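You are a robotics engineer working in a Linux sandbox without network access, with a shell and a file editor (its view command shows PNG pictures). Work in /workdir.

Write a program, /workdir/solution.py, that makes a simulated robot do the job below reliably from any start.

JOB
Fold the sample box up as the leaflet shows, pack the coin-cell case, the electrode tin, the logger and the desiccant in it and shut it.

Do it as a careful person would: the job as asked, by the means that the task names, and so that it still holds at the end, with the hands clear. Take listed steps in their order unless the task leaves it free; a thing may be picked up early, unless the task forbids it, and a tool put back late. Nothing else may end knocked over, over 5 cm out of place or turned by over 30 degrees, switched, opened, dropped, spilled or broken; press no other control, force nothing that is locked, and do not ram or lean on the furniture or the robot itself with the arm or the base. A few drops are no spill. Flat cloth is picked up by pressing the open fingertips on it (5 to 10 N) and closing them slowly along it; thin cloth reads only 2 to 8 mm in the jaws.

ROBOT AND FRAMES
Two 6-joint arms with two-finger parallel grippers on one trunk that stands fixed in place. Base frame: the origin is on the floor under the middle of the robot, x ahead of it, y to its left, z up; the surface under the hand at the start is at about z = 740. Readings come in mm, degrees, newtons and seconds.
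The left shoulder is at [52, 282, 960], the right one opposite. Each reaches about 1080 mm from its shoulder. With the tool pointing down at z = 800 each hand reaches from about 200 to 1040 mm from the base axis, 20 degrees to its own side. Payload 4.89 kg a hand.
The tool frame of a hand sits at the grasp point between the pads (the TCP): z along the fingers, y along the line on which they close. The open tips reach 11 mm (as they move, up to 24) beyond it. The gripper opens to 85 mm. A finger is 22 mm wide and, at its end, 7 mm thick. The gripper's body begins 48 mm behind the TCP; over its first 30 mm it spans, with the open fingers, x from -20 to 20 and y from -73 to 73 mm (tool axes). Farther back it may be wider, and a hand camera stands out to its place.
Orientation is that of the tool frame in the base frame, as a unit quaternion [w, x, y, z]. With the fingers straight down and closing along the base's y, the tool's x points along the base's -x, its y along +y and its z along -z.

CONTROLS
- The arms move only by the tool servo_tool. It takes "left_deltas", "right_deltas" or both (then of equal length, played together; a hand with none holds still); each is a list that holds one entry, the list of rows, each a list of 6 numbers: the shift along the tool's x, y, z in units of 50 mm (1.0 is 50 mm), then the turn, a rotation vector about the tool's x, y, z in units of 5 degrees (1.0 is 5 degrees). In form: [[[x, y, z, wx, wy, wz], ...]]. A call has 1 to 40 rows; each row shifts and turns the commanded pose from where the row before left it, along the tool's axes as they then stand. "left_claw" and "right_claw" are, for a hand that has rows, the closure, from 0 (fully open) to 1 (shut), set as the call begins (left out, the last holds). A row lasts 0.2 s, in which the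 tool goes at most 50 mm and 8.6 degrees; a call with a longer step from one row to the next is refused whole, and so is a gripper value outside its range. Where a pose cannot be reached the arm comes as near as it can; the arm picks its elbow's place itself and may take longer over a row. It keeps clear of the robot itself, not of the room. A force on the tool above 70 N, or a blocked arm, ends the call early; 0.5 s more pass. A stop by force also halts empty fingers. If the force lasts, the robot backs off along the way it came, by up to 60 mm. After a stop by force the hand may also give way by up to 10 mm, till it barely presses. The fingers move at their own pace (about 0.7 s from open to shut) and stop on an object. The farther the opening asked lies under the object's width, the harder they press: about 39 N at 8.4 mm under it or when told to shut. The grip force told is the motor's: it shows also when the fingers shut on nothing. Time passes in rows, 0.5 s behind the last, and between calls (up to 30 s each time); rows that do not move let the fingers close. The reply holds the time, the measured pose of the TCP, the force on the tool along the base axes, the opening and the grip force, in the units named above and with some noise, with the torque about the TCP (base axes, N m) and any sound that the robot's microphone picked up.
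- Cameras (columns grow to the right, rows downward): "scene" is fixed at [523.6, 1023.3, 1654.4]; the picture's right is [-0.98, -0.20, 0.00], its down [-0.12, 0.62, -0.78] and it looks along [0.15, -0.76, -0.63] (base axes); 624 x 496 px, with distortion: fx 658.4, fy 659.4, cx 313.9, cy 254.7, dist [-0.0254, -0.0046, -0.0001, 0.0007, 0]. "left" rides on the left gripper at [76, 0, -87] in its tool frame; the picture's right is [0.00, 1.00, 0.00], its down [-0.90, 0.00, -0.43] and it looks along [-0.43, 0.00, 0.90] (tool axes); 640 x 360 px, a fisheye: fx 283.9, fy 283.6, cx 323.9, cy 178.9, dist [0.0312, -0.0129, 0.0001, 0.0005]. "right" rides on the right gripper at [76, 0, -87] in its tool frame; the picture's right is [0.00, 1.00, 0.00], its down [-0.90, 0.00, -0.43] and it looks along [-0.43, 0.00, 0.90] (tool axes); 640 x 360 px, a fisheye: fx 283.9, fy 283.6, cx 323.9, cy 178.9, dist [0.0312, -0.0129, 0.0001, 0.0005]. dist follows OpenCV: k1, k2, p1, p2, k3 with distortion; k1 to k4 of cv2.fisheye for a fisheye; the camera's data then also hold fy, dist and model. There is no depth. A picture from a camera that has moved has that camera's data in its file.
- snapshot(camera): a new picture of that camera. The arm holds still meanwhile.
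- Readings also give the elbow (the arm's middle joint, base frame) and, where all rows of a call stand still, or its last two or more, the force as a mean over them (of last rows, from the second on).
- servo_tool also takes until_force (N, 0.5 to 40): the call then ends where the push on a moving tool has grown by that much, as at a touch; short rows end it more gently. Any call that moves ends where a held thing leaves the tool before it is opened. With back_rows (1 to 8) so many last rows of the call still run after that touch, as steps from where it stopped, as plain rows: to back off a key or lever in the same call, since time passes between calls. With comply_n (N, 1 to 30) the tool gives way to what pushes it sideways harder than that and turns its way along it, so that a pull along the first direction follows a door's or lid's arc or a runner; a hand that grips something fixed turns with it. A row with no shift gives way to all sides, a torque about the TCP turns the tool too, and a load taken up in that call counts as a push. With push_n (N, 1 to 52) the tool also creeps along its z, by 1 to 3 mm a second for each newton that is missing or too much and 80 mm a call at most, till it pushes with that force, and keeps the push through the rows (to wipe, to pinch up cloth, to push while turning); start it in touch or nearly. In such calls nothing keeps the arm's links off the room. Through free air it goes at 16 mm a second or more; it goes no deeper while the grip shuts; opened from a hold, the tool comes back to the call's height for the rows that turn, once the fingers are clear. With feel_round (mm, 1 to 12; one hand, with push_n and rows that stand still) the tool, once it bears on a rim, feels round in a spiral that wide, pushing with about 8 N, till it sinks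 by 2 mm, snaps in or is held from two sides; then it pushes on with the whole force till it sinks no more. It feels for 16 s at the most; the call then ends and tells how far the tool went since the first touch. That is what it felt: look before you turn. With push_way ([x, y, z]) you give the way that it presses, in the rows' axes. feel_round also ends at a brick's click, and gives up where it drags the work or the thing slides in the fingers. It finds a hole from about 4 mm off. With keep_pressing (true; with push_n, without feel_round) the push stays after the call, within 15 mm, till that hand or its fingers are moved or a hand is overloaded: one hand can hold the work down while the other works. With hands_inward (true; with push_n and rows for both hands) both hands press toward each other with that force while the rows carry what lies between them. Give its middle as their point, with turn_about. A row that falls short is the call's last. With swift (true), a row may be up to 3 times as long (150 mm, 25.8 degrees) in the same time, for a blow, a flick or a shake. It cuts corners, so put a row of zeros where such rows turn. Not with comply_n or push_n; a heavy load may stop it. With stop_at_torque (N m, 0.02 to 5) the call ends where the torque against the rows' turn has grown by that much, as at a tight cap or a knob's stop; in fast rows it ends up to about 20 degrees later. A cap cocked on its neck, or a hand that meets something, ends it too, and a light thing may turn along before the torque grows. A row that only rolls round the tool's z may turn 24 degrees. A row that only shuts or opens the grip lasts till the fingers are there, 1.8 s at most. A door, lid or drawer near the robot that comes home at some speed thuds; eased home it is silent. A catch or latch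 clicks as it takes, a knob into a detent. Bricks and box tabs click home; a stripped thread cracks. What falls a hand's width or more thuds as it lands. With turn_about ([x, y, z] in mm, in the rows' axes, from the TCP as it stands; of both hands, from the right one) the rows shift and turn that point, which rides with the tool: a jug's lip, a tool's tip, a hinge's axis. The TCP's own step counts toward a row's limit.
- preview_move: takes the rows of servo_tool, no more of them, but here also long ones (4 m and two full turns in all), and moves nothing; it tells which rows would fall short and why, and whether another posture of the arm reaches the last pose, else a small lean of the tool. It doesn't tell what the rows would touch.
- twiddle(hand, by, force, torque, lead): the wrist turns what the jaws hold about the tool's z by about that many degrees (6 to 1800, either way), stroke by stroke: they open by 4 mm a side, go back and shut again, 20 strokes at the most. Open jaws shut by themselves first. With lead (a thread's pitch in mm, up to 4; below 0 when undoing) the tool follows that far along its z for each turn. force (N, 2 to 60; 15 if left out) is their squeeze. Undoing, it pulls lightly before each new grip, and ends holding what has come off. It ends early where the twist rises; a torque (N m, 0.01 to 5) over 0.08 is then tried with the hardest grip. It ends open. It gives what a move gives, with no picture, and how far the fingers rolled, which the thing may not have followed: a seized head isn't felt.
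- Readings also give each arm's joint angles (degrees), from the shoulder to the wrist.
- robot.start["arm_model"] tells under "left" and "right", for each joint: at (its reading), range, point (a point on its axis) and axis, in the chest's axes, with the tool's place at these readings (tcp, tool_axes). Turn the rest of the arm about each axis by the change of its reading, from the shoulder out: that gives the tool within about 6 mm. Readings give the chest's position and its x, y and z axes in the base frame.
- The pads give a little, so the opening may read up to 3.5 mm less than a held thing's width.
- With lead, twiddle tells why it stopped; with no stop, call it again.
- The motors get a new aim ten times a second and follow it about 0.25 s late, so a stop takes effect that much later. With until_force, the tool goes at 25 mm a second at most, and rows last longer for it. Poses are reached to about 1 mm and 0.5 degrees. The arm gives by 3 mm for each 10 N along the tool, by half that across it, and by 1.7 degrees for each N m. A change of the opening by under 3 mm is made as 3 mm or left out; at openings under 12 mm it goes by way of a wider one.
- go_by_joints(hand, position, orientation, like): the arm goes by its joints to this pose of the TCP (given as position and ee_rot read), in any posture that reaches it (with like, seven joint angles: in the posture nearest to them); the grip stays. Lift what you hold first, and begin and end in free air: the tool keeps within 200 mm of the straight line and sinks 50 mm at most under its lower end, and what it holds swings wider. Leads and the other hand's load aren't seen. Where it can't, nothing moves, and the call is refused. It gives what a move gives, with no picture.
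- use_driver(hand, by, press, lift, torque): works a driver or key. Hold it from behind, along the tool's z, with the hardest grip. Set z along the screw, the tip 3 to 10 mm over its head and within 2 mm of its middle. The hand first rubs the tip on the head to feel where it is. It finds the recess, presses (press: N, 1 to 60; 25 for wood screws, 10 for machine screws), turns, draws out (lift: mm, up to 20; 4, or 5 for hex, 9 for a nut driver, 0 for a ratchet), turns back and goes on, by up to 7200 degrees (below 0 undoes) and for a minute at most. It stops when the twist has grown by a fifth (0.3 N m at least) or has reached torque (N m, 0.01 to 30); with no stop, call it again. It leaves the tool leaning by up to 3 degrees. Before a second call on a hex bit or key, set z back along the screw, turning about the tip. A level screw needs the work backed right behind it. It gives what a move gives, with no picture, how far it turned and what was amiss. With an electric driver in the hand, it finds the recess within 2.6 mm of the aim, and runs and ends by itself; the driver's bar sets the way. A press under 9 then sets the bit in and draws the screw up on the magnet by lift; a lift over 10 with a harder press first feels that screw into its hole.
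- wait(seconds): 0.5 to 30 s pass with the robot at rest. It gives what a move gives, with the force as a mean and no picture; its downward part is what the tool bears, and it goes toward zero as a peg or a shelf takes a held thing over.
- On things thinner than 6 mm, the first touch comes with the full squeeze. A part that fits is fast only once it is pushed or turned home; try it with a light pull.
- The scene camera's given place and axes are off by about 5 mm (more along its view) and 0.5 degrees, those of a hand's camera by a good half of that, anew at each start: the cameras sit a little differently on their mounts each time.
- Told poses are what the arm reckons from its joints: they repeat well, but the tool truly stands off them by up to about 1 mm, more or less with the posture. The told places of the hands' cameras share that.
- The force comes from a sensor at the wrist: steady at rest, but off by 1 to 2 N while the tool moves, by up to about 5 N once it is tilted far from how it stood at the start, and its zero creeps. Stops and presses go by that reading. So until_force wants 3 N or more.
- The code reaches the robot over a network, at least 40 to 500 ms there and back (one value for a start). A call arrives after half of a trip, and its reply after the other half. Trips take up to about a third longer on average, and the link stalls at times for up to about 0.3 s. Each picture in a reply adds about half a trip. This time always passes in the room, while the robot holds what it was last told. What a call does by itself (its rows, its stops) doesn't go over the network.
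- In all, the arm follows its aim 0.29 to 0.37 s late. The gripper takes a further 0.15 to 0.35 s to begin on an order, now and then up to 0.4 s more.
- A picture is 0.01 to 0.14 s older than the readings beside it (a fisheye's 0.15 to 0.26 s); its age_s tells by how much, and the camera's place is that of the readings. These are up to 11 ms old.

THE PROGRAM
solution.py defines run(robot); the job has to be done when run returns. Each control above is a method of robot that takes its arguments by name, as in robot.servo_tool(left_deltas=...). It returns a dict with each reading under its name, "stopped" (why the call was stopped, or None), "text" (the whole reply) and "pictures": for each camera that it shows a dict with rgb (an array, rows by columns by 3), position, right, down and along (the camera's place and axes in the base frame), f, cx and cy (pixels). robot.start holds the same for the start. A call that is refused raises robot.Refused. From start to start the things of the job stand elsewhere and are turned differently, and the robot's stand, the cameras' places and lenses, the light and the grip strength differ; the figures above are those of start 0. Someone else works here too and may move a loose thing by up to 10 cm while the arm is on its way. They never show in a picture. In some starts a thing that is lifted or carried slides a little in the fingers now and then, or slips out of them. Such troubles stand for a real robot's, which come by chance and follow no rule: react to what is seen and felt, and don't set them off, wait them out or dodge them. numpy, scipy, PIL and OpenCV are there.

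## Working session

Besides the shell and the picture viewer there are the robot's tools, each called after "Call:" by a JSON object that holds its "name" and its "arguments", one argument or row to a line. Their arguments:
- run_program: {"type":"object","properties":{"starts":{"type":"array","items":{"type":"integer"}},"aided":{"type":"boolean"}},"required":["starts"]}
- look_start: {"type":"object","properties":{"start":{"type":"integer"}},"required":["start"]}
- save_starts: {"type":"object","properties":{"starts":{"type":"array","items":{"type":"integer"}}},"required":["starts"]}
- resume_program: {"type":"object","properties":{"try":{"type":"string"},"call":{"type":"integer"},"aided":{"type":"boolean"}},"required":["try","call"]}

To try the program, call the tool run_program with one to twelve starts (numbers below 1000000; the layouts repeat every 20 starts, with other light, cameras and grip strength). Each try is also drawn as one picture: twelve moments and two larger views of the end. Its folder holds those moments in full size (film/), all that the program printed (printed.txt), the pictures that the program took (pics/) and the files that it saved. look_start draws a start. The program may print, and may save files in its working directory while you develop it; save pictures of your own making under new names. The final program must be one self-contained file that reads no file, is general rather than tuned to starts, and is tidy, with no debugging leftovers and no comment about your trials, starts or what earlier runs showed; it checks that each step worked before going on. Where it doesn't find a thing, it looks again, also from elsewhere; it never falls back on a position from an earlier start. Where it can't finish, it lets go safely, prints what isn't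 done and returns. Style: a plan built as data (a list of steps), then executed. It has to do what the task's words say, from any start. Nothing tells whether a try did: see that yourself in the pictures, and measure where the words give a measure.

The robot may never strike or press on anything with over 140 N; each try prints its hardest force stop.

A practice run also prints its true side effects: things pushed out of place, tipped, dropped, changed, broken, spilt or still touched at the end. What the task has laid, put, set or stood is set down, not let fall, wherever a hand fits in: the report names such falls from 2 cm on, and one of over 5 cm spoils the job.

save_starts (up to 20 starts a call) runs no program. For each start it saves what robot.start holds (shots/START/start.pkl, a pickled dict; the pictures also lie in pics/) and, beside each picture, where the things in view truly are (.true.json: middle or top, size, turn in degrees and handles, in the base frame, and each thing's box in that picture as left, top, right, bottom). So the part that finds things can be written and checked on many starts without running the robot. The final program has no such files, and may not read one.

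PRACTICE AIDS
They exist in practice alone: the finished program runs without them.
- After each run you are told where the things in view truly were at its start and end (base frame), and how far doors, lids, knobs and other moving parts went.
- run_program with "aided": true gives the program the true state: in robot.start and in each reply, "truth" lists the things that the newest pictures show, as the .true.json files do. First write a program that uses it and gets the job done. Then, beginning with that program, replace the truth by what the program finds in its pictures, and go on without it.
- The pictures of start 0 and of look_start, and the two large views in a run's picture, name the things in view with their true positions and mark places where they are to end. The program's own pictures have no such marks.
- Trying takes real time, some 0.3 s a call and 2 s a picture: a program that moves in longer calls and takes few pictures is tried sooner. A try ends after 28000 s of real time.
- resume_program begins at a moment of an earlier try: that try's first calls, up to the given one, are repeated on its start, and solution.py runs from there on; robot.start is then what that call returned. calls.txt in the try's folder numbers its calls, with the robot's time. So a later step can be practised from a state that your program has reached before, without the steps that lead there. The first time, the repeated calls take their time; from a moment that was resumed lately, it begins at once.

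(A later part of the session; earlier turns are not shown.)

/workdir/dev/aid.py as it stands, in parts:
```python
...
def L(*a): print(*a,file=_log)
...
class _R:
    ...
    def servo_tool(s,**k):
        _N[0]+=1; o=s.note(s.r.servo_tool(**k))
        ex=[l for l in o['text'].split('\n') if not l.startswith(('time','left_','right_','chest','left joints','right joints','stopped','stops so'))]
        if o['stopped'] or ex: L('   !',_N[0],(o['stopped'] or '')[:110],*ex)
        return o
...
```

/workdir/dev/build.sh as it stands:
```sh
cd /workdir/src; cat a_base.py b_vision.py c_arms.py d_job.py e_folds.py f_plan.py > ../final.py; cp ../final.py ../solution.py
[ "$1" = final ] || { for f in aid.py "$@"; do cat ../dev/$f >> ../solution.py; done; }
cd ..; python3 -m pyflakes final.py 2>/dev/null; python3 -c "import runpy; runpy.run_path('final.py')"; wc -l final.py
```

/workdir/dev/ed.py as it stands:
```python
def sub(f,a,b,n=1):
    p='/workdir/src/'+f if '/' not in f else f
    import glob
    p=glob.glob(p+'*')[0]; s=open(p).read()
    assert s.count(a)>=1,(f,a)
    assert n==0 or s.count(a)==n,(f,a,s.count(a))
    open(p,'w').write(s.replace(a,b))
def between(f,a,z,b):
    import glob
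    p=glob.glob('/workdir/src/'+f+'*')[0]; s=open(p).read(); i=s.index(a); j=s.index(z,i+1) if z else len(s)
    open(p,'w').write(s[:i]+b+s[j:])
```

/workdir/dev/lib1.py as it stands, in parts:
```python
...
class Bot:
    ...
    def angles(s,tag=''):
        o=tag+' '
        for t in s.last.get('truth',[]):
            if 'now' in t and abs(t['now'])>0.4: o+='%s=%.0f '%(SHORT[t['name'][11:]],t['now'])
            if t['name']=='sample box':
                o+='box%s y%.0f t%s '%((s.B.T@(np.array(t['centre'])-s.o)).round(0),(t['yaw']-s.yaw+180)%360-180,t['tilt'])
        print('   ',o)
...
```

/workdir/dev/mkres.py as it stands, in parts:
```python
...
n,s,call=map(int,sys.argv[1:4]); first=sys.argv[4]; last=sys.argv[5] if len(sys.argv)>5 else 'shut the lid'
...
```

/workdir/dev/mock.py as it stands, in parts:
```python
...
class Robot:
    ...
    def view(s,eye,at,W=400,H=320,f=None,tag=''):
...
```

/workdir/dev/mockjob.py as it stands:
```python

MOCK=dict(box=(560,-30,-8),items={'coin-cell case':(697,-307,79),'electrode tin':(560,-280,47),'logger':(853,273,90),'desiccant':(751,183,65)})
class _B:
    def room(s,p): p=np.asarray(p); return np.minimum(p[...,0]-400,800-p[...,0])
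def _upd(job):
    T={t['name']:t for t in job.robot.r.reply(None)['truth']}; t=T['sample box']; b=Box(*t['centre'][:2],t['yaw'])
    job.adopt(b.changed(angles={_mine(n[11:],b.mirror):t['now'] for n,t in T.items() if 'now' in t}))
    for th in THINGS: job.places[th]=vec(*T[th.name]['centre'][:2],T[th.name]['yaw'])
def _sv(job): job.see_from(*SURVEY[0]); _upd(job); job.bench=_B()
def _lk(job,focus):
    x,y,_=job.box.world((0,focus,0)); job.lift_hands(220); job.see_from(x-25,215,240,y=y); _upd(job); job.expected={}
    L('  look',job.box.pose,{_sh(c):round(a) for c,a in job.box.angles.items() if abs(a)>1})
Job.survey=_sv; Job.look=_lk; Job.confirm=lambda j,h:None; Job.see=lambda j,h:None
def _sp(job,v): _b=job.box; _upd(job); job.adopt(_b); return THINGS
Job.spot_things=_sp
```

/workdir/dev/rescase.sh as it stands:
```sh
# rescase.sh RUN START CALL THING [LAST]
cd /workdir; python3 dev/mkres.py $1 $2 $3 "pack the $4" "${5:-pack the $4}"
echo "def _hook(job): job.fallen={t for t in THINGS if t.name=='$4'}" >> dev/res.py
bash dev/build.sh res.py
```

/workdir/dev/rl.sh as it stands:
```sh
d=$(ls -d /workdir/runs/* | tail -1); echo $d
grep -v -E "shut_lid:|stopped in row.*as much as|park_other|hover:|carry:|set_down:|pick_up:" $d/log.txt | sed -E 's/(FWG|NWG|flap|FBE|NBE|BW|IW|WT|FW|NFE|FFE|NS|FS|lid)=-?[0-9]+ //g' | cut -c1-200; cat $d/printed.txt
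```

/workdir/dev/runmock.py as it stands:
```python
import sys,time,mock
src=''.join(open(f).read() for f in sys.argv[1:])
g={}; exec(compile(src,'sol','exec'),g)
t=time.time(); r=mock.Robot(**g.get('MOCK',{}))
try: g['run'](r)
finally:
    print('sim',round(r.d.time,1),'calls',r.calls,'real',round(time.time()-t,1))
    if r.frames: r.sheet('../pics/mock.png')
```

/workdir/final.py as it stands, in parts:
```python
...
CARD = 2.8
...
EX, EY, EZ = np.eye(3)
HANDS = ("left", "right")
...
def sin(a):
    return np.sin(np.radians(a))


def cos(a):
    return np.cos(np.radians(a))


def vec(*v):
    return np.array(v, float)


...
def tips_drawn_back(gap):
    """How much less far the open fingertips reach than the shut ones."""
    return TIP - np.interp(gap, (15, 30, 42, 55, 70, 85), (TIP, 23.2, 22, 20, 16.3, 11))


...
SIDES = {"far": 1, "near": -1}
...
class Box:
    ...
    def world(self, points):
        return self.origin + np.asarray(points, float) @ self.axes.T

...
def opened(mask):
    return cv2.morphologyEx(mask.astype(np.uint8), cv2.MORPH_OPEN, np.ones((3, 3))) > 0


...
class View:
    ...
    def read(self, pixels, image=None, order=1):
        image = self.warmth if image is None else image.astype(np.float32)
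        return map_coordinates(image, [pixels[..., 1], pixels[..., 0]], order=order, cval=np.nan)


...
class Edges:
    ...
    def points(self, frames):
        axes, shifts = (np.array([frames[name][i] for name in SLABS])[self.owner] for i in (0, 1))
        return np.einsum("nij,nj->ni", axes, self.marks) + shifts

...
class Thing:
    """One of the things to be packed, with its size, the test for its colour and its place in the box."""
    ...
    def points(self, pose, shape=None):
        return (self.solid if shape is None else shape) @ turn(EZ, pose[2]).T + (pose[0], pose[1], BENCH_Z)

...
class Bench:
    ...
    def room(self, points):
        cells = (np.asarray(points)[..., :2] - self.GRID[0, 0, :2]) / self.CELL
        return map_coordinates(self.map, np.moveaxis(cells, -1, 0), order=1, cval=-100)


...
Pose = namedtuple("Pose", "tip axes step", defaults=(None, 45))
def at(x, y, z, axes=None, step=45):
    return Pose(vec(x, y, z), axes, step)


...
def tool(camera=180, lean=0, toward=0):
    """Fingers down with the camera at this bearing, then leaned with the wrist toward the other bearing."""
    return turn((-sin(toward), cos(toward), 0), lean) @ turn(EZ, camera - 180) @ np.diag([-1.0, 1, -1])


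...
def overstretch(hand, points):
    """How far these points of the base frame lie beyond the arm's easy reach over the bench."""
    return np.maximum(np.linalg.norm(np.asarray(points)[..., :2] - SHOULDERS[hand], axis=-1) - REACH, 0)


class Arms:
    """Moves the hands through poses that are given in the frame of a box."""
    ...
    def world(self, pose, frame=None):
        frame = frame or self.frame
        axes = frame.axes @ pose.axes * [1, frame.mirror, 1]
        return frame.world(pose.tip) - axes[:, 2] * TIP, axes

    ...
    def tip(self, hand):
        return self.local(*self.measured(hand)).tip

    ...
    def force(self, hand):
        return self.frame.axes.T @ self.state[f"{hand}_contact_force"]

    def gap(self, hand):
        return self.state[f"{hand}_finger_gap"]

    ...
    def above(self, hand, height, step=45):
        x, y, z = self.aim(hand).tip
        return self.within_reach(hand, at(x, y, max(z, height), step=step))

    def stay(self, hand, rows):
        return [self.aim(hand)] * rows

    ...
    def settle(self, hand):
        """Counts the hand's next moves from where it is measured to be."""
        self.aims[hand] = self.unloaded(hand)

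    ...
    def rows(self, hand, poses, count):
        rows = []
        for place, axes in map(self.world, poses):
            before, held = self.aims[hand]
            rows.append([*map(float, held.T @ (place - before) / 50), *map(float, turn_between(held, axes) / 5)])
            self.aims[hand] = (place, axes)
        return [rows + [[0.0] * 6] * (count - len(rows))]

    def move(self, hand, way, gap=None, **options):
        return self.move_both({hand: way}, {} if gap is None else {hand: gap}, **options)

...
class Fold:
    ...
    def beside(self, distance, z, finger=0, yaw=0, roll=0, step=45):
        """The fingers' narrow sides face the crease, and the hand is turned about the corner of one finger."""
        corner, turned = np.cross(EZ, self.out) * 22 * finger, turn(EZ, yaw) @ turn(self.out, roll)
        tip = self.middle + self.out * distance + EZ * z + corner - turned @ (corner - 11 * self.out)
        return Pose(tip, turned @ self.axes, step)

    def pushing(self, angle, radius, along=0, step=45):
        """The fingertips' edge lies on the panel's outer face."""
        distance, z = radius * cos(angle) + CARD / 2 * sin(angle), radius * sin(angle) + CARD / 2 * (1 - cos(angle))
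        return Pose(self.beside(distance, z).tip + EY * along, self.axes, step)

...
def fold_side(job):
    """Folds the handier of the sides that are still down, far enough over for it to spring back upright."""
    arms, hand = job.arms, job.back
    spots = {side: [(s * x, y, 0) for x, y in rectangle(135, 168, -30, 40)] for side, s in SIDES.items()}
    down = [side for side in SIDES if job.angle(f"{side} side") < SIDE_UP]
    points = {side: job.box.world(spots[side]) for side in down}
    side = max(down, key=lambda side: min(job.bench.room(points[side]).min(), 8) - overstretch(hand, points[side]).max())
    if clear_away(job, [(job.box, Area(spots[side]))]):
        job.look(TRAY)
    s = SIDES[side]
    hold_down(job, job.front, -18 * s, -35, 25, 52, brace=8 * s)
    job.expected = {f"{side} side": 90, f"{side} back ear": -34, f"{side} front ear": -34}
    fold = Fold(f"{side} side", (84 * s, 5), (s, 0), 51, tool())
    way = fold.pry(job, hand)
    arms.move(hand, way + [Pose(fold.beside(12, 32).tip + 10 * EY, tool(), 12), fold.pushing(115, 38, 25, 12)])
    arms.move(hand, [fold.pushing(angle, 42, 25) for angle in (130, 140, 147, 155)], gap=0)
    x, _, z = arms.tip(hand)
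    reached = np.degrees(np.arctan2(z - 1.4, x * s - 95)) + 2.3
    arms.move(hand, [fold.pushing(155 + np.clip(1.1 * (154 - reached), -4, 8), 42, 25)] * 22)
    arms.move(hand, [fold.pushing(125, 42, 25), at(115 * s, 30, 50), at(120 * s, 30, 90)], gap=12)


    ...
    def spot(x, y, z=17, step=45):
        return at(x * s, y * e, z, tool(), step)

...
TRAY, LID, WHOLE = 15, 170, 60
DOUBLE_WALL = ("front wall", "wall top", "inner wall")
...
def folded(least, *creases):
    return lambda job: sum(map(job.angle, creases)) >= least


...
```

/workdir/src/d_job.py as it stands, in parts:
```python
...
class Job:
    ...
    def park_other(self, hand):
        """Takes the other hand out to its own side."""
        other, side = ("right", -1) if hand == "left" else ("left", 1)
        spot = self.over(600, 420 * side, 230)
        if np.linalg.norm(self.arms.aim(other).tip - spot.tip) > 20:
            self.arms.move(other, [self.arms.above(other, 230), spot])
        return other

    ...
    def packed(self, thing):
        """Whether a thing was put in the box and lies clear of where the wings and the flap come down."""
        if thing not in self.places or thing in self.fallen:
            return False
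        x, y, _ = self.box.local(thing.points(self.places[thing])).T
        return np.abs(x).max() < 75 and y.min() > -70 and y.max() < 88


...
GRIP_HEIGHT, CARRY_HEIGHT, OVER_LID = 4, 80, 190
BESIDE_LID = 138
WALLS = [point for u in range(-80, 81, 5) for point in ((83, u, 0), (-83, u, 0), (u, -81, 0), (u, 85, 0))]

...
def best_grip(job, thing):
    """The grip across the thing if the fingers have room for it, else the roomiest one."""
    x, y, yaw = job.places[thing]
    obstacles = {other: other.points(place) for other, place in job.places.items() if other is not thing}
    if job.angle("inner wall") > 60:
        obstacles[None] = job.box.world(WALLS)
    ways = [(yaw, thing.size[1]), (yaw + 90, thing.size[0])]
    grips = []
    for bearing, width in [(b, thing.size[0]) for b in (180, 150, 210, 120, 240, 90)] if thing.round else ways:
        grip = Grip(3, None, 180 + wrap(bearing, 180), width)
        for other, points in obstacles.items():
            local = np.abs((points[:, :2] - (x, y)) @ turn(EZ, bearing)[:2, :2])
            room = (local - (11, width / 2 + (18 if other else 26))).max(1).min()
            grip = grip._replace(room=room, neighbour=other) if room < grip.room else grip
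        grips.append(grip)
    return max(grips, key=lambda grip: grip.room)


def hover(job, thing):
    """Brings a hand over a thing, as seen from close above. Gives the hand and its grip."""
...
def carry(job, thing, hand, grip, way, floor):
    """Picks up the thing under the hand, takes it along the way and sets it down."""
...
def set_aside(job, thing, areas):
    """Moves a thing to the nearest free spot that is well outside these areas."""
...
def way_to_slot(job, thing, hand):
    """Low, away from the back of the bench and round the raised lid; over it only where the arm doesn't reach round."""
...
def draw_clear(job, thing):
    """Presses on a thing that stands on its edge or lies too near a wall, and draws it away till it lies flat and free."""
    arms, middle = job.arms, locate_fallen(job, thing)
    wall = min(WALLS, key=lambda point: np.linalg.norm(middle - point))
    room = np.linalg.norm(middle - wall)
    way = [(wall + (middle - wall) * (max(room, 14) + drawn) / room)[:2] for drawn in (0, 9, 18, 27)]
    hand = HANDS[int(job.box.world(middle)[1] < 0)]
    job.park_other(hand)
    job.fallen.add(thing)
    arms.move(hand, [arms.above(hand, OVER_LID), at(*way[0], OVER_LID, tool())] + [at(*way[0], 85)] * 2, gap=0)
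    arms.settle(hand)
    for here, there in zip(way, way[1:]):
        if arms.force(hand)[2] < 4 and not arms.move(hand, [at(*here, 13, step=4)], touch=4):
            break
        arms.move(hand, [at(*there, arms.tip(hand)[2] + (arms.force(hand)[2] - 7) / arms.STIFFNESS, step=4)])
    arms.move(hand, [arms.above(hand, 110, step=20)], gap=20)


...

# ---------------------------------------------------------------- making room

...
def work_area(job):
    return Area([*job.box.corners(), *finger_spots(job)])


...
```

```bash
cd /workdir; bash dev/rl.sh | sed -E 's/ e\[[^]]*\]//' | cut -c1-100
```

```text
/workdir/runs/051_start97
  look 275 t556 [546.8 -43.5   0. ] q0.92  | true 
     things off  no-coi
STEP pack the coin-cell case 275
   m321 draw_clear:926 |r [ -40.7 -109.    84.7] F[0.8 0.3 0.6] g0 
   m322 draw_clear:929 |r [ -41.7 -108.7   51.3] F[ 0.7 -0.3  1.5] g0 
   m323 draw_clear:931 |r [ -41.8 -117.3   51.3] F[-1.2  1.6  6.2] g0 
   m324 draw_clear:931 |r [ -42.1 -126.1   51.9] F[-0.3  0.8  3.6] g0 
   m325 draw_clear:929 |r [ -42.1 -126.8   51.9] F[0.4 0.1 1.6] g0 
   m326 draw_clear:931 |r [ -43.2 -135.2   50.6] F[ 1.  -0.1  3.8] g0 
   m327 draw_clear:932 |r [ -43.4 -135.2  109.5] F[ 0.2 -0.   0.3] g20 
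  look 332 t631 [546.8 -43.6   0. ] q0.93  | true 
STEP pack the coin-cell case 332
  TROUBLE 337 Trouble('the fingers met something beside the coin-cell case')
  look 342 t648 [547.1 -41.4  -0.1] q0.88  | true 
STEP pack the coin-cell case 342
  TROUBLE 347 Trouble('the fingers met something beside the coin-cell case')
  look 352 t664 [547.1 -41.2  -0.1] q0.87  | true 
STEP pack the coin-cell case 352
  TROUBLE 357 Trouble('the fingers met something beside the coin-cell case')
  look 362 t681 [547.  -40.9  -0.1] q0.87  | true 
STEP pack the coin-cell case 362
  TROUBLE 367 Trouble('the fingers met something beside the coin-cell case')
  look 372 t698 [547.  -40.6  -0.2] q0.87  | true 
STEP pack the coin-cell case 372
  TROUBLE 377 Trouble('the fingers met something beside the coin-cell case')
  look 382 t714 [547.2 -40.5  -0.2] q0.86  | true 
END 714.5
pack the coin-cell case: the fingers met something beside the coin-cell case
pack the coin-cell case: the fingers met something beside the coin-cell case
pack the coin-cell case: the fingers met something beside the coin-cell case
pack the coin-cell case: the fingers met something beside the coin-cell case
pack the coin-cell case: the fingers met something beside the coin-cell case
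left ['pack the coin-cell case']
```

```bash
cd /workdir; python3 - <<'EOF'
exec(open('/workdir/dev/ed.py').read())
sub('c_','''    def move(self, hand, way, gap=None, **options):''','''    def drag(self, hand, way, force):
        """Plays the way while the hand bears down with this force."""
        path = self.path(hand, way, 8.5)
        self.state = self.robot.servo_tool(**{f"{hand}_deltas": self.rows(hand, path, len(path))}, push_n=force)
        self.settle(hand)

    def move(self, hand, way, gap=None, **options):''')
sub('d_','''WALLS = [point for u in range(-80, 81, 5) for point in ((83, u, 0), (-83, u, 0), (u, -81, 0), (u, 85, 0))]''',
'''WALLS = [(x, y, 0) for u in range(-84, 85, 4) for x, y in ((84, u), (-84, u), (u, -90), (u, -81), (u, 84))]''')
sub('d_','(18 if other else 26)','(18 if other else 28)')
between('d_','''    way = [(wall + (middle - wall) * (max(room''','# ---------------------------------------------------------------- making room','''    start, end = ((wall + (middle - wall) * (max(room, 14) + drawn) / room)[:2] for drawn in (0, 30))
    hand = HANDS[int(job.box.world(middle)[1] < 0)]
    job.park_other(hand)
    job.fallen.add(thing)
    arms.move(hand, [arms.above(hand, OVER_LID), at(*start, OVER_LID, tool())] + [at(*start, 85)] * 2, gap=0)
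    arms.settle(hand)
    if arms.move(hand, [at(*start, 13, step=4)], touch=4):
        arms.drag(hand, [at(*end, arms.tip(hand)[2], step=1.5)], 7)
    arms.move(hand, [arms.above(hand, 110, step=20)], gap=20)


def pack(job, things):
    """Packs the first of these things that isn't in the box, or makes room for the fingers beside it.

    One that has fallen into the box is set in its place too, unless it lies hemmed in by those that are packed.
    """
    thing = next(thing for thing in things if not job.packed(thing))
    try:
        hand, grip = hover(job, thing)
    except Unseen:
        draw_clear(job, thing)
        return
    job.fallen.discard(thing)
    if grip.room >= 0:
        axes = tool() if grip.width == thing.size[1] else tool(90 if hand == job.back else -90)
        carry(job, thing, hand, grip, [at(*point, axes) for point in way_to_slot(job, thing, hand)], CARD)
    elif grip.neighbour and not job.packed(grip.neighbour):
        set_aside(job, grip.neighbour, [(job.box, work_area(job))])
    elif not (grip.neighbour and job.packed(thing)):
        draw_clear(job, thing)


''')
EOF
cat >> dev/aid.py <<'EOF'
_drag=Arms.drag
def _dr(s,h,w,f):
    _drag(s,h,w,f); L('   drag',_N[0],s.tip(h),s.force(h))
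Arms.drag=_dr
EOF
bash dev/rescase.sh 41 90 284 "logger"
```

```text
1404 final.py
```

Call:
{"name": "resume_program", "arguments": {
  "try": "041_start90",
  "call": 284
}}

```text
start 90: the program ran to its end; ended at 699 s after 113 calls; force stops 0; side effects: coin-cell case was let fall 5 cm into its place; picture: runs/052_start90/film.png
truly, at the start (base frame, mm): sample box middle [585.0, 16.0, 741.0], turned 45.0 degrees; coin-cell case middle [730.0, -367.0, 748.0], turned -123.0 degrees; sample box inside top [584.0, 17.0, 743.0], turned 45.0 degrees; electrode tin middle [463.0, -385.0, 749.0], turned 99.0 degrees; logger middle [859.0, 340.0, 748.0], turned -36.0 degrees; desiccant middle [615.0, 362.0, 748.0], turned -148.0 degrees; sample box right back ear middle [582.0, 174.0, 741.0], turned to 0.0 degrees (shut 90.0, open 0.0); sample box right lid wing middle [495.0, 247.0, 741.0], turned to 0.0 degrees (shut 90.0, open 0.0); sample box lid middle [427.0, 175.0, 741.0], turned to -0.0 degrees (shut 90.0, open 0.0); sample box back wall middle [504.0, 97.0, 741.0], turned to -0.0 degrees (shut 90.0, open 0.0); sample box right side middle [663.0, 93.0, 741.0], turned to -0.0 degrees (shut 90.0, open 0.0); sample box lid flap middle [353.0, 249.0, 741.0], turned to -0.0 degrees (shut 90.0, open 0.0); sample box left front ear middle [588.0, -143.0, 741.0], turned to -0.0 degrees (shut 90.0, open 0.0); sample box left lid wing middle [354.0, 107.0, 741.0], turned to 0.0 degrees (shut 90.0, open 0.0); sample box left back ear middle [427.0, 19.0, 741.0], turned to 0.0 degrees (shut 90.0, open 0.0); sample box right front ear middle [744.0, 11.0, 741.0], turned to -0.0 degrees (shut 90.0, open 0.0)
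truly, at the end (base frame, mm): sample box middle [589.0, -64.0, 741.0], turned -4.0 degrees; coin-cell case middle [561.0, -32.0, 751.0], turned 177.0 degrees; sample box inside top [590.0, -63.0, 743.0], turned -4.0 degrees; electrode tin middle [630.0, -38.0, 752.0], turned 125.0 degrees; logger middle [602.0, -50.0, 769.0], turned -4.0 degrees; desiccant middle [615.0, 362.0, 748.0], turned -148.0 degrees; sample box lid flap middle [609.0, 218.0, 871.0], turned to 50.8 degrees (shut 90.0, open 0.0); sample box left lid wing middle [525.0, 140.0, 828.0], turned to 92.8 degrees (shut 90.0, open 0.0); sample box lid middle [603.0, 141.0, 809.0], turned to -0.7 degrees (shut 90.0, open 0.0); sample box right lid wing middle [680.0, 129.0, 828.0], turned to 96.4 degrees (shut 90.0, open 0.0); sample box wall top middle [584.0, -150.0, 793.0], turned to 89.7 degrees (shut 90.0, open 0.0); sample box front wall middle [583.0, -153.0, 767.0], turned to 89.4 degrees (shut 90.0, open 0.0); sample box inner wall middle [584.0, -146.0, 767.0], turned to 89.5 degrees (shut 90.0, open 0.0); sample box left side middle [506.0, -59.0, 767.0], turned to 89.9 degrees (shut 90.0, open 0.0); sample box right side middle [673.0, -70.0, 767.0], turned to 89.8 degrees (shut 90.0, open 0.0); sample box back wall middle [597.0, 47.0, 754.0], turned to 30.4 degrees (shut 90.0, open 0.0)
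truly, parts that move: sample box right back ear turns from 90 (shut) to 0 (open) degrees: 0 at the start, 0 to 88 on the way, 88 at the end; sample box right lid wing turns from 90 (shut) to 0 (open) degrees: 0 at the start, 0 to 96.5 on the way, 96.4 at the end; sample box lid turns from 90 (shut) to 0 (open) degrees: -0 at the start, -0.7 to -0 on the way, -0.7 at the end; sample box back wall turns from 90 (shut) to 0 (open) degrees: -0 at the start, -0 to 30.6 on the way, 30.4 at the end; sample box right side turns from 90 (shut) to 0 (open) degrees: -0 at the start, -0 to 90.2 on the way, 89.8 at the end; sample box lid flap turns from 90 (shut) to 0 (open) degrees: -0 at the start, -0 to 50.8 on the way, 50.8 at the end; sample box left front ear turns from 90 (shut) to 0 (open) degrees: -0 at the start, -0 to 89.6 on the way, 89.6 at the end; sample box left lid wing turns from 90 (shut) to 0 (open) degrees: 0 at the start, 0 to 92.8 on the way, 92.8 at the end
left []
```

```bash
cd /workdir; bash dev/rl.sh | sed -E 's/ e\[[^]]*\]//' | cut -c1-100; bash dev/rescase.sh 41 97 270 "coin-cell case"
```

```text
/workdir/runs/052_start90
  look 289 t538 [584.8 -63.   -4. ] q0.95  | true 
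     things off  no-log
STEP pack the logger 289
   m347 draw_clear:932 |r [62.4 40.6 83.6] F[-0.5  0.9 -1. ] g0 
   m348 draw_clear:934 |r [61.6 41.5 65.1] F[-0.7  0.8  0. ] g0 
   drag 349 [34.2 42.8 36.7] [ 1.8 -0.1  5.5]
   m350 draw_clear:936 |r [ 32.3  43.  106.5] F[-0.2  0.1 -0.6] g20 
  look 355 t622 [590.3 -63.7  -3.7] q0.92  | true 
STEP pack the logger 355
   m364 draw_clear:932 |r [35.8 42.5 81.8] F[-0.4  0.7 -0.4] g0 
   m365 draw_clear:934 |r [37.4 42.8 36.9] F[-0.7  0.7  0.6] g0 
   drag 366 [37.9 14.6 36.9] [-1.   3.   7.8]
   m367 draw_clear:936 |r [ 37.3  13.2 109.3] F[-0.2  1.  -0.3] g20 
  look 372 t655 [590.5 -63.5  -3.8] q0.94  | true 
STEP pack the logger 372
   m381 draw_clear:932 |r [37.8 10.5 84.2] F[ 0.5  0.5 -0.2] g0 
   m382 draw_clear:934 |r [39.   9.9 36.8] F[-0.5  0.9  0.4] g0 
   drag 383 [12.2 12.1 36.8] [2.9 0.8 7.3]
   m384 draw_clear:936 |r [  9.5  11.8 108.6] F[-0.3  0.5 -0.6] g20 
  look 389 t686 [590.  -63.9  -3.7] q0.92  | true 
STEP pack the logger 389
  look 397 t698 [590.1 -63.5  -3.7] q0.93  | true 
END 698.3
left []
1404 final.py
```

Call:
{"name": "resume_program", "arguments": {
  "try": "041_start97",
  "call": 270
}}

```text
start 97: the program ran to its end; ended at 676 s after 82 calls; force stops 0; side effects: none; picture: runs/053_start97/film.png
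truly, at the start (base frame, mm): sample box middle [553.0, 49.0, 741.0], turned 30.0 degrees; coin-cell case middle [494.0, -249.0, 748.0], turned 140.0 degrees; sample box inside top [552.0, 51.0, 743.0], turned 30.0 degrees; electrode tin middle [624.0, -412.0, 749.0], turned -26.0 degrees; logger middle [433.0, 512.0, 748.0], turned -150.0 degrees; desiccant middle [579.0, 372.0, 748.0], turned -59.0 degrees; sample box right lid wing middle [524.0, 296.0, 741.0], turned to 0.0 degrees (shut 90.0, open 0.0); sample box lid flap middle [387.0, 334.0, 741.0], turned to 0.0 degrees (shut 90.0, open 0.0); sample box lid middle [440.0, 243.0, 741.0], turned to -0.0 degrees (shut 90.0, open 0.0); sample box right back ear middle [590.0, 203.0, 741.0], turned to 0.0 degrees (shut 90.0, open 0.0); sample box inner wall middle [640.0, -99.0, 741.0], turned to -0.0 degrees (shut 90.0, open 0.0); sample box back wall middle [495.0, 149.0, 741.0], turned to -0.0 degrees (shut 90.0, open 0.0); sample box wall top middle [625.0, -75.0, 741.0], turned to -0.0 degrees (shut 90.0, open 0.0); sample box left front ear middle [516.0, -105.0, 741.0], turned to -0.0 degrees (shut 90.0, open 0.0); sample box front wall middle [611.0, -50.0, 741.0], turned to -0.0 degrees (shut 90.0, open 0.0); sample box left lid wing middle [353.0, 196.0, 741.0], turned to 0.0 degrees (shut 90.0, open 0.0)
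truly, at the end (base frame, mm): sample box middle [544.0, -44.0, 741.0], turned 0.0 degrees; coin-cell case middle [515.0, -13.0, 751.0], turned 180.0 degrees; sample box inside top [544.0, -42.0, 743.0], turned 0.0 degrees; electrode tin middle [624.0, -412.0, 749.0], turned -26.0 degrees; logger middle [433.0, 512.0, 748.0], turned -150.0 degrees; desiccant middle [597.0, 388.0, 748.0], turned -58.0 degrees; sample box lid flap middle [544.0, 237.0, 874.0], turned to 48.1 degrees (shut 90.0, open 0.0); sample box left lid wing middle [466.0, 154.0, 830.0], turned to 95.2 degrees (shut 90.0, open 0.0); sample box lid middle [544.0, 161.0, 811.0], turned to -0.6 degrees (shut 90.0, open 0.0); sample box right lid wing middle [621.0, 154.0, 830.0], turned to 96.6 degrees (shut 90.0, open 0.0); sample box wall top middle [544.0, -130.0, 793.0], turned to 89.7 degrees (shut 90.0, open 0.0); sample box front wall middle [544.0, -133.0, 767.0], turned to 89.4 degrees (shut 90.0, open 0.0); sample box inner wall middle [544.0, -126.0, 767.0], turned to 89.5 degrees (shut 90.0, open 0.0); sample box left front ear middle [489.0, -130.0, 767.0], turned to 89.6 degrees (shut 90.0, open 0.0); sample box left side middle [460.0, -44.0, 767.0], turned to 89.9 degrees (shut 90.0, open 0.0); sample box back wall middle [544.0, 67.0, 755.0], turned to 31.2 degrees (shut 90.0, open 0.0)
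truly, parts that move: sample box right lid wing turns from 90 (shut) to 0 (open) degrees: 0 at the start, 0 to 96.6 on the way, 96.6 at the end; sample box lid flap turns from 90 (shut) to 0 (open) degrees: 0 at the start, 0 to 48.1 on the way, 48.1 at the end; sample box lid turns from 90 (shut) to 0 (open) degrees: -0 at the start, -0.6 to -0 on the way, -0.6 at the end; sample box right back ear turns from 90 (shut) to 0 (open) degrees: 0 at the start, 0 to 88.2 on the way, 88.2 at the end; sample box inner wall turns from 90 (shut) to 0 (open) degrees: -0 at the start, -0 to 89.5 on the way, 89.5 at the end; sample box back wall turns from 90 (shut) to 0 (open) degrees: -0 at the start, -0 to 31.4 on the way, 31.2 at the end; sample box wall top turns from 90 (shut) to 0 (open) degrees: -0 at the start, -0 to 89.7 on the way, 89.7 at the end; sample box left front ear turns from 90 (shut) to 0 (open) degrees: -0 at the start, -0 to 89.6 on the way, 89.6 at the end
left []
```

```bash
cd /workdir; bash dev/rl.sh | sed -E 's/ e\[[^]]*\]//' | cut -c1-100
```

```text
/workdir/runs/053_start97
  look 275 t556 [546.7 -43.5  -0. ] q0.92  | true 
     things off  no-coi
STEP pack the coin-cell case 275
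   m321 draw_clear:932 |r [ -41.9 -109.3   84.6] F[0.5 0.1 0.7] g0 
   m322 draw_clear:934 |r [ -41.3 -108.2   51.3] F[0.4 0.  1.3] g0 
   drag 323 [ -46.  -137.3   48.3] [0.4 0.6 0.4]
   m324 draw_clear:936 |r [ -45.5 -138.   110. ] F[ 0.5  0.6 -0.4] g20 
  look 329 t631 [547.1 -43.8   0.1] q0.91  | true 
STEP pack the coin-cell case 329
  look 352 t675 [544.4 -43.7  -0. ] q0.96  | true 
END 675.2
left []
```

```bash
cd /workdir; ls runs | tail -3; tail -5 dev/aid.py; awk 'length>125' src/* | cut -c1-80; sed -n '/^def locate_fallen/,/^# -.*making room/p' src/d_job.py; grep -n "Grip(3" src/d_job.py; cat dev/summ.py; bash dev/build.sh
```

```text
051_start97
052_start90
053_start97
    L('END',_J[0].arms.state['time'])
_drag=Arms.drag
def _dr(s,h,w,f):
    _drag(s,h,w,f); L('   drag',_N[0],s.tip(h),s.force(h))
Arms.drag=_dr
            if len(pixels) < 40 or cv2.contourArea(contour, True) > 0 or view.co
        arms.move(hand, [self.beside(edge + 8, 100, 1, 5), self.beside(edge + 8,
        nudge = [spot(118, 55, 80), spot(118, 55, 36)] + [spot(95, 55, 36, 8)] *
def locate_fallen(job, thing):
    """The point of the box's floor plane under a thing that lies in or near the box, whichever way up."""
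    x, y, _ = job.box.pose
    views = job.see_from(x - 25, 130, 280, y=y)
    grid = np.stack(np.mgrid[-180:181:4, -180:181:4, 6:60:4], -1)
    points = job.box.world(grid.reshape(-1, 3))
    filled = np.all([job.bench.room(points) > 0] + [thing.may_fill(view, job.box, points) for view in views], axis=0)
    for other, place in job.places.items():
        if other is not thing:
            filled &= (Area(other.points(place)).distance(BENCH_FRAME, points) > 3) | (points[:, 2] > BENCH_Z + 30)
    parts = label(filled.reshape(grid.shape[:3]))[0]
    if filled.sum() < 40:
        raise Unseen(f"the {thing.name} is not in sight")
    return grid[parts == np.bincount(parts[parts > 0]).argmax()].mean(0) * (1, 1, 0)


def draw_clear(job, thing):
    """Presses on a thing that stands on its edge or lies too near a wall, and draws it away till it lies flat and free."""
    arms, middle = job.arms, locate_fallen(job, thing)
    wall = min(WALLS, key=lambda point: np.linalg.norm(middle - point))
    room = np.linalg.norm(middle - wall)
    start, end = ((wall + (middle - wall) * (max(room, 14) + drawn) / room)[:2] for drawn in (0, 30))
    hand = HANDS[int(job.box.world(middle)[1] < 0)]
    job.park_other(hand)
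    job.fallen.add(thing)
    arms.move(hand, [arms.above(hand, OVER_LID), at(*start, OVER_LID, tool())] + [at(*start, 85)] * 2, gap=0)
    arms.settle(hand)
    if arms.move(hand, [at(*start, 13, step=4)], touch=4):
        arms.drag(hand, [at(*end, arms.tip(hand)[2], step=1.5)], 7)
    arms.move(hand, [arms.above(hand, 110, step=20)], gap=20)


def pack(job, things):
    """Packs the first of these things that isn't in the box, or makes room for the fingers beside it.

    One that has fallen into the box is set in its place too, unless it lies hemmed in by those that are packed.
    """
    thing = next(thing for thing in things if not job.packed(thing))
    try:
        hand, grip = hover(job, thing)
    except Unseen:
        draw_clear(job, thing)
        return
    job.fallen.discard(thing)
    if grip.room >= 0:
        axes = tool() if grip.width == thing.size[1] else tool(90 if hand == job.back else -90)
        carry(job, thing, hand, grip, [at(*point, axes) for point in way_to_slot(job, thing, hand)], CARD)
    elif grip.neighbour and not job.packed(grip.neighbour):
        set_aside(job, grip.neighbour, [(job.box, work_area(job))])
    elif not (grip.neighbour and job.packed(thing)):
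        draw_clear(job, thing)


# ---------------------------------------------------------------- making room
154:        grip = Grip(3, None, 180 + wrap(bearing, 180), width)
import sys,re,glob,numpy as np
for f in sorted(glob.glob('/workdir/runs/%s*'%sys.argv[1])):
    print('==',f.split('/')[-1]); last=None; step='';pose=None; out=[]; mins={}
    for l in open(f+'/log.txt'):
        l=l.rstrip()
        if l.startswith('STEP'):
            n=' '.join(l.split()[1:-1])
            if n==step: out.append('AGAIN '+l[5:])
            step=n
        elif 'TROUBLE' in l: out.append(l.strip()[:130]+' @'+step)
        elif l.startswith('  look'):
            m=re.match(r'  look (\d+) t(\d+) \[(.*?)\] q([\d.]+)(.*?)\| true( box\[(.*?)\] y(\S+))?(.*)',l)
            p=np.array(m[3].split(),float); o=''
            if pose is not None and (np.abs(p-pose)>(12,12,4)).any(): o+=' moved%s'%np.round(p-pose)
            pose=p
            if float(m[4])<0.8: o+=' q'+m[4]
            if m[7] and np.abs(np.array(m[7].split(),float)).max()>3: o+=' boxerr[%s]'%m[7]
            for k,a,b in re.findall(r'(\w+)=(-?\d+)/(-?\d+)',m[5]):
                if abs(int(a)-int(b))>4 and not(k=='BW' and int(b)>75 and int(a)<40) and k not in('WT','IW','flap'): o+=' %s=%s/%s'%(k,a,b)
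            if o: out.append('look %s%s @%s'%(m[1],o,step))
        elif 'confirm' in l and l.startswith('   confirm') and float(l.split('q')[-1])<0.6: out.append(l.strip()+' @'+step)
        elif l.startswith('   !') and not re.search('held thing left|as much as was asked|heard: click, click$',l): out.append(l.strip()[:170]+' @'+step)
        elif l.startswith('END'): out.append(l)
    for o in out: print('  ',o)
1404 final.py
```

```bash
cd /workdir; awk 'length>120 {print FILENAME":"FNR": "$0}' src/*
```

```text
src/b_vision.py:108:             marks += [(*(a + way * u + EZ * z), *way) for u in np.arange(3, length - 2, 5) for z in (CARD / 2, -CARD / 2)]
src/b_vision.py:261:     stages = [{c: box.angles[c] + k * (a - box.angles[c]) for c, a in expected.items()} for k in (1, 0.75, 0.5, 0.25, 0)]
src/b_vision.py:298:             if len(pixels) < 40 or cv2.contourArea(contour, True) > 0 or view.covered[pixels[:, 1], pixels[:, 0]].mean() > 0.05:
src/b_vision.py:325:     Thing("electrode tin", (53, 53, 18), lambda v: opened((np.abs(v.warmth - 0.29) < 0.16) & (v.green < 0.1)), (41.5, 30)),
src/d_job.py:190:     arms.move(hand, arms.stay(hand, 4) + [arms.above(hand, 40, step=15)] + [arms.above(hand, 110)] * 3, arms.gap(hand) + 7)
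src/d_job.py:274:     """Presses on a thing that stands on its edge or lies too near a wall, and draws it away till it lies flat and free."""
src/e_folds.py:44:         arms.move(hand, [self.beside(edge + 8, 100, 1, 5), self.beside(edge + 8, 20, 1, 5)] + [self.beside(edge + 8, 14, 1, 5)] * 2, 30)
src/e_folds.py:69:     side = max(down, key=lambda side: min(job.bench.room(points[side]).min(), 8) - overstretch(hand, points[side]).max())
src/e_folds.py:105:         nudge = [spot(118, 55, 80), spot(118, 55, 36)] + [spot(95, 55, 36, 8)] * 3 + [spot(112, 55, 36, 8), spot(112, 55, 80)]
src/e_folds.py:130:         return Pose(vec(0, y, z) + vec(0, cos(lean), sin(lean)) * gap / 2 + axes[:, 2] * tips_drawn_back(gap), axes, step)
src/e_folds.py:161:     arms.move(hand, [fold.pushing(150, 33, 13), fold.pushing(125, 33, 13), at(111 * s, 268, 41), at(116 * s, 268, 90)], 12)
src/e_folds.py:209:     return Pose(vec(0, y, z) + (35 + offset) * vec(0, cos(lean), -sin(lean)) + axes[:, 2] * tips_drawn_back(70), axes, step)
src/f_plan.py:37:     *[Step(f"fold up the {side} wing", fold_wing, (side,), folded(90, f"{side} wing"), LID, room=True) for side in SIDES],
```

```bash
cd /workdir; python3 - <<'EOF'
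exec(open('/workdir/dev/ed.py').read())
sub('b_','''            marks += [(*(a + way * u + EZ * z), *way) for u in np.arange(3, length - 2, 5) for z in (CARD / 2, -CARD / 2)]''',
'''            marks += [(*(a + way * u + EZ * z), *way)
                      for u in np.arange(3, length - 2, 5) for z in (CARD / 2, -CARD / 2)]''')
sub('b_','''    stages = [{c: box.angles[c] + k * (a - box.angles[c]) for c, a in expected.items()} for k in (1, 0.75, 0.5, 0.25, 0)]''',
'''    stages = [{c: box.angles[c] + k * (a - box.angles[c]) for c, a in expected.items()} for k in np.linspace(1, 0, 5)]''')
sub('b_','''            if len(pixels) < 40 or cv2.contourArea(contour, True) > 0 or view.covered[pixels[:, 1], pixels[:, 0]].mean() > 0.05:''',
'''            is_hole = cv2.contourArea(contour, True) > 0
            if len(pixels) < 40 or is_hole or view.covered[pixels[:, 1], pixels[:, 0]].mean() > 0.05:''')
sub('b_','''    Thing("electrode tin", (53, 53, 18), lambda v: opened((np.abs(v.warmth - 0.29) < 0.16) & (v.green < 0.1)), (41.5, 30)),''',
'''    Thing("electrode tin", (53, 53, 18), lambda v: opened((abs(v.warmth - 0.29) < 0.16) & (v.green < 0.1)), (41.5, 30)),''')
sub('d_','''    arms.move(hand, arms.stay(hand, 4) + [arms.above(hand, 40, step=15)] + [arms.above(hand, 110)] * 3, arms.gap(hand) + 7)''',
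'''    way_up = [arms.above(hand, 40, step=15)] + [arms.above(hand, 110)] * 3
    arms.move(hand, arms.stay(hand, 4) + way_up, gap=arms.gap(hand) + 7)''')
sub('d_','''Presses on a thing that stands on its edge or lies too near a wall, and draws it away till it lies flat and free.''',
'''Presses on a thing that stands on its edge or lies too near a wall, and draws it away to lie flat and free.''')
sub('e_','''        arms.move(hand, [self.beside(edge + 8, 100, 1, 5), self.beside(edge + 8, 20, 1, 5)] + [self.beside(edge + 8, 14, 1, 5)] * 2, 30)''',
'''        arms.move(hand, [self.beside(edge + 8, z, 1, 5) for z in (100, 20, 14, 14)], gap=30)''')
sub('e_','''    points = {side: job.box.world(spots[side]) for side in down}
    side = max(down, key=lambda side: min(job.bench.room(points[side]).min(), 8) - overstretch(hand, points[side]).max())''',
'''    points = {side: job.box.world(spots[side]) for side in down}
    ease = {side: min(job.bench.room(p).min(), 8) - overstretch(hand, p).max() for side, p in points.items()}
    side = max(down, key=ease.get)''')
sub('e_','''        nudge = [spot(118, 55, 80), spot(118, 55, 36)] + [spot(95, 55, 36, 8)] * 3 + [spot(112, 55, 36, 8), spot(112, 55, 80)]
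        arms.move(hand, nudge, gap=14)''',
'''        nudge = [spot(x, 55, 36, step=8) for x in (95, 95, 95, 112)]
        arms.move(hand, [spot(118, 55, 80), spot(118, 55, 36), *nudge, spot(112, 55, 80)], gap=14)''')
sub('e_','''        return Pose(vec(0, y, z) + vec(0, cos(lean), sin(lean)) * gap / 2 + axes[:, 2] * tips_drawn_back(gap), axes, step)''',
'''        middle = vec(0, y, z) + vec(0, cos(lean), sin(lean)) * gap / 2
        return Pose(middle + axes[:, 2] * tips_drawn_back(gap), axes, step)''')
sub('e_','''    arms.move(hand, [fold.pushing(150, 33, 13), fold.pushing(125, 33, 13), at(111 * s, 268, 41), at(116 * s, 268, 90)], 12)''',
'''    way_back = [fold.pushing(150, 33, 13), fold.pushing(125, 33, 13), at(111 * s, 268, 41), at(116 * s, 268, 90)]
    arms.move(hand, way_back, gap=12)''')
sub('e_','''    return Pose(vec(0, y, z) + (35 + offset) * vec(0, cos(lean), -sin(lean)) + axes[:, 2] * tips_drawn_back(70), axes, step)''',
'''    middle = vec(0, y, z) + (35 + offset) * vec(0, cos(lean), -sin(lean))
    return Pose(middle + axes[:, 2] * tips_drawn_back(70), axes, step)''')
sub('f_','''folded(90, f"{side} wing"), LID, room=True) for side in SIDES],''','''folded(90, f"{side} wing"), LID, room=True)
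      for side in SIDES],''')
EOF
awk 'length>120 {print FILENAME":"FNR": "$0}' src/*; bash dev/build.sh mockjob.py; cd dev; timeout 500 python3 runmock.py ../solution.py 2>&1 | tail -5 | cut -c1-200; cd ..; bash dev/build.sh final; cmp final.py solution.py && cp final.py /workdir/dev/final_v1.py
```

```text
1412 final.py
Not done: roll the inner wall over; fold up the far wing; fold up the near wing; fold up the flap; fold up the back wall; pack the coin-cell case; pack the electrode tin; pack the logger; pack the des
sim 481.3 calls 238 real 58.8
1412 final.py
```

```bash
cd /workdir; cat >> dev/mockjob.py <<'EOF'

_ch=clicked_home
PLAN=[s._replace(done=folded(255,*DOUBLE_WALL)) if s.done is _ch else s for s in PLAN]
EOF
bash dev/build.sh mockjob.py; cd dev; timeout 500 python3 runmock.py ../solution.py 2>&1 | tail -12 | cut -c1-200; grep -E "CRASH|Error" log.txt | head; cd ..; bash dev/build.sh final; cmp final.py solution.py && echo clean
```

```text
1412 final.py
crash
sim 529.7 calls 244 real 64.0
  TROUBLE 210 AttributeError("'NoneType' object has no attribute 'warmth'")
TROUBLE CRASH Traceback (most recent call last):
AttributeError: 'NoneType' object has no attribute 'warmth'
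1412 final.py
clean
```

```bash
cd /workdir/dev; grep -E "STEP|TROUBLE" log.txt | tail -8 | cut -c1-150; grep -A22 CRASH log.txt | grep -E "line|Error" | cut -c1-120; cat mockjob.py
```

```text
STEP fold up the back wall 144
STEP pack the coin-cell case 158
STEP pack the electrode tin 170
STEP pack the logger 182
STEP pack the desiccant 194
STEP pack the desiccant 206
  TROUBLE 210 AttributeError("'NoneType' object has no attribute 'warmth'")
TROUBLE CRASH Traceback (most recent call last):
  File "sol", line 1492, in run
  File "sol", line 1410, in run
  File "sol", line 1400, in carry_out
  File "sol", line 1489, in attempt
  File "sol", line 1375, in attempt
  File "sol", line 1487, in act
  File "sol", line 1385, in work
  File "sol", line 960, in pack
  File "sol", line 928, in draw_clear
  File "sol", line 916, in locate_fallen
  File "sol", line 449, in may_fill
  File "sol", line 458, in <lambda>
AttributeError: 'NoneType' object has no attribute 'warmth'

MOCK=dict(box=(560,-30,-8),items={'coin-cell case':(697,-307,79),'electrode tin':(560,-280,47),'logger':(853,273,90),'desiccant':(751,183,65)})
class _B:
    def room(s,p): p=np.asarray(p); return np.minimum(p[...,0]-400,800-p[...,0])
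def _upd(job):
    T={t['name']:t for t in job.robot.r.reply(None)['truth']}; t=T['sample box']; b=Box(*t['centre'][:2],t['yaw'])
    job.adopt(b.changed(angles={_mine(n[11:],b.mirror):t['now'] for n,t in T.items() if 'now' in t}))
    for th in THINGS: job.places[th]=vec(*T[th.name]['centre'][:2],T[th.name]['yaw'])
def _sv(job): job.see_from(*SURVEY[0]); _upd(job); job.bench=_B()
def _lk(job,focus):
    x,y,_=job.box.world((0,focus,0)); job.lift_hands(220); job.see_from(x-25,215,240,y=y); _upd(job); job.expected={}
    L('  look',job.box.pose,{_sh(c):round(a) for c,a in job.box.angles.items() if abs(a)>1})
Job.survey=_sv; Job.look=_lk; Job.confirm=lambda j,h:None; Job.see=lambda j,h:None
def _sp(job,v): _b=job.box; _upd(job); job.adopt(_b); return THINGS
Job.spot_things=_sp

_ch=clicked_home
PLAN=[s._replace(done=folded(255,*DOUBLE_WALL)) if s.done is _ch else s for s in PLAN]
```

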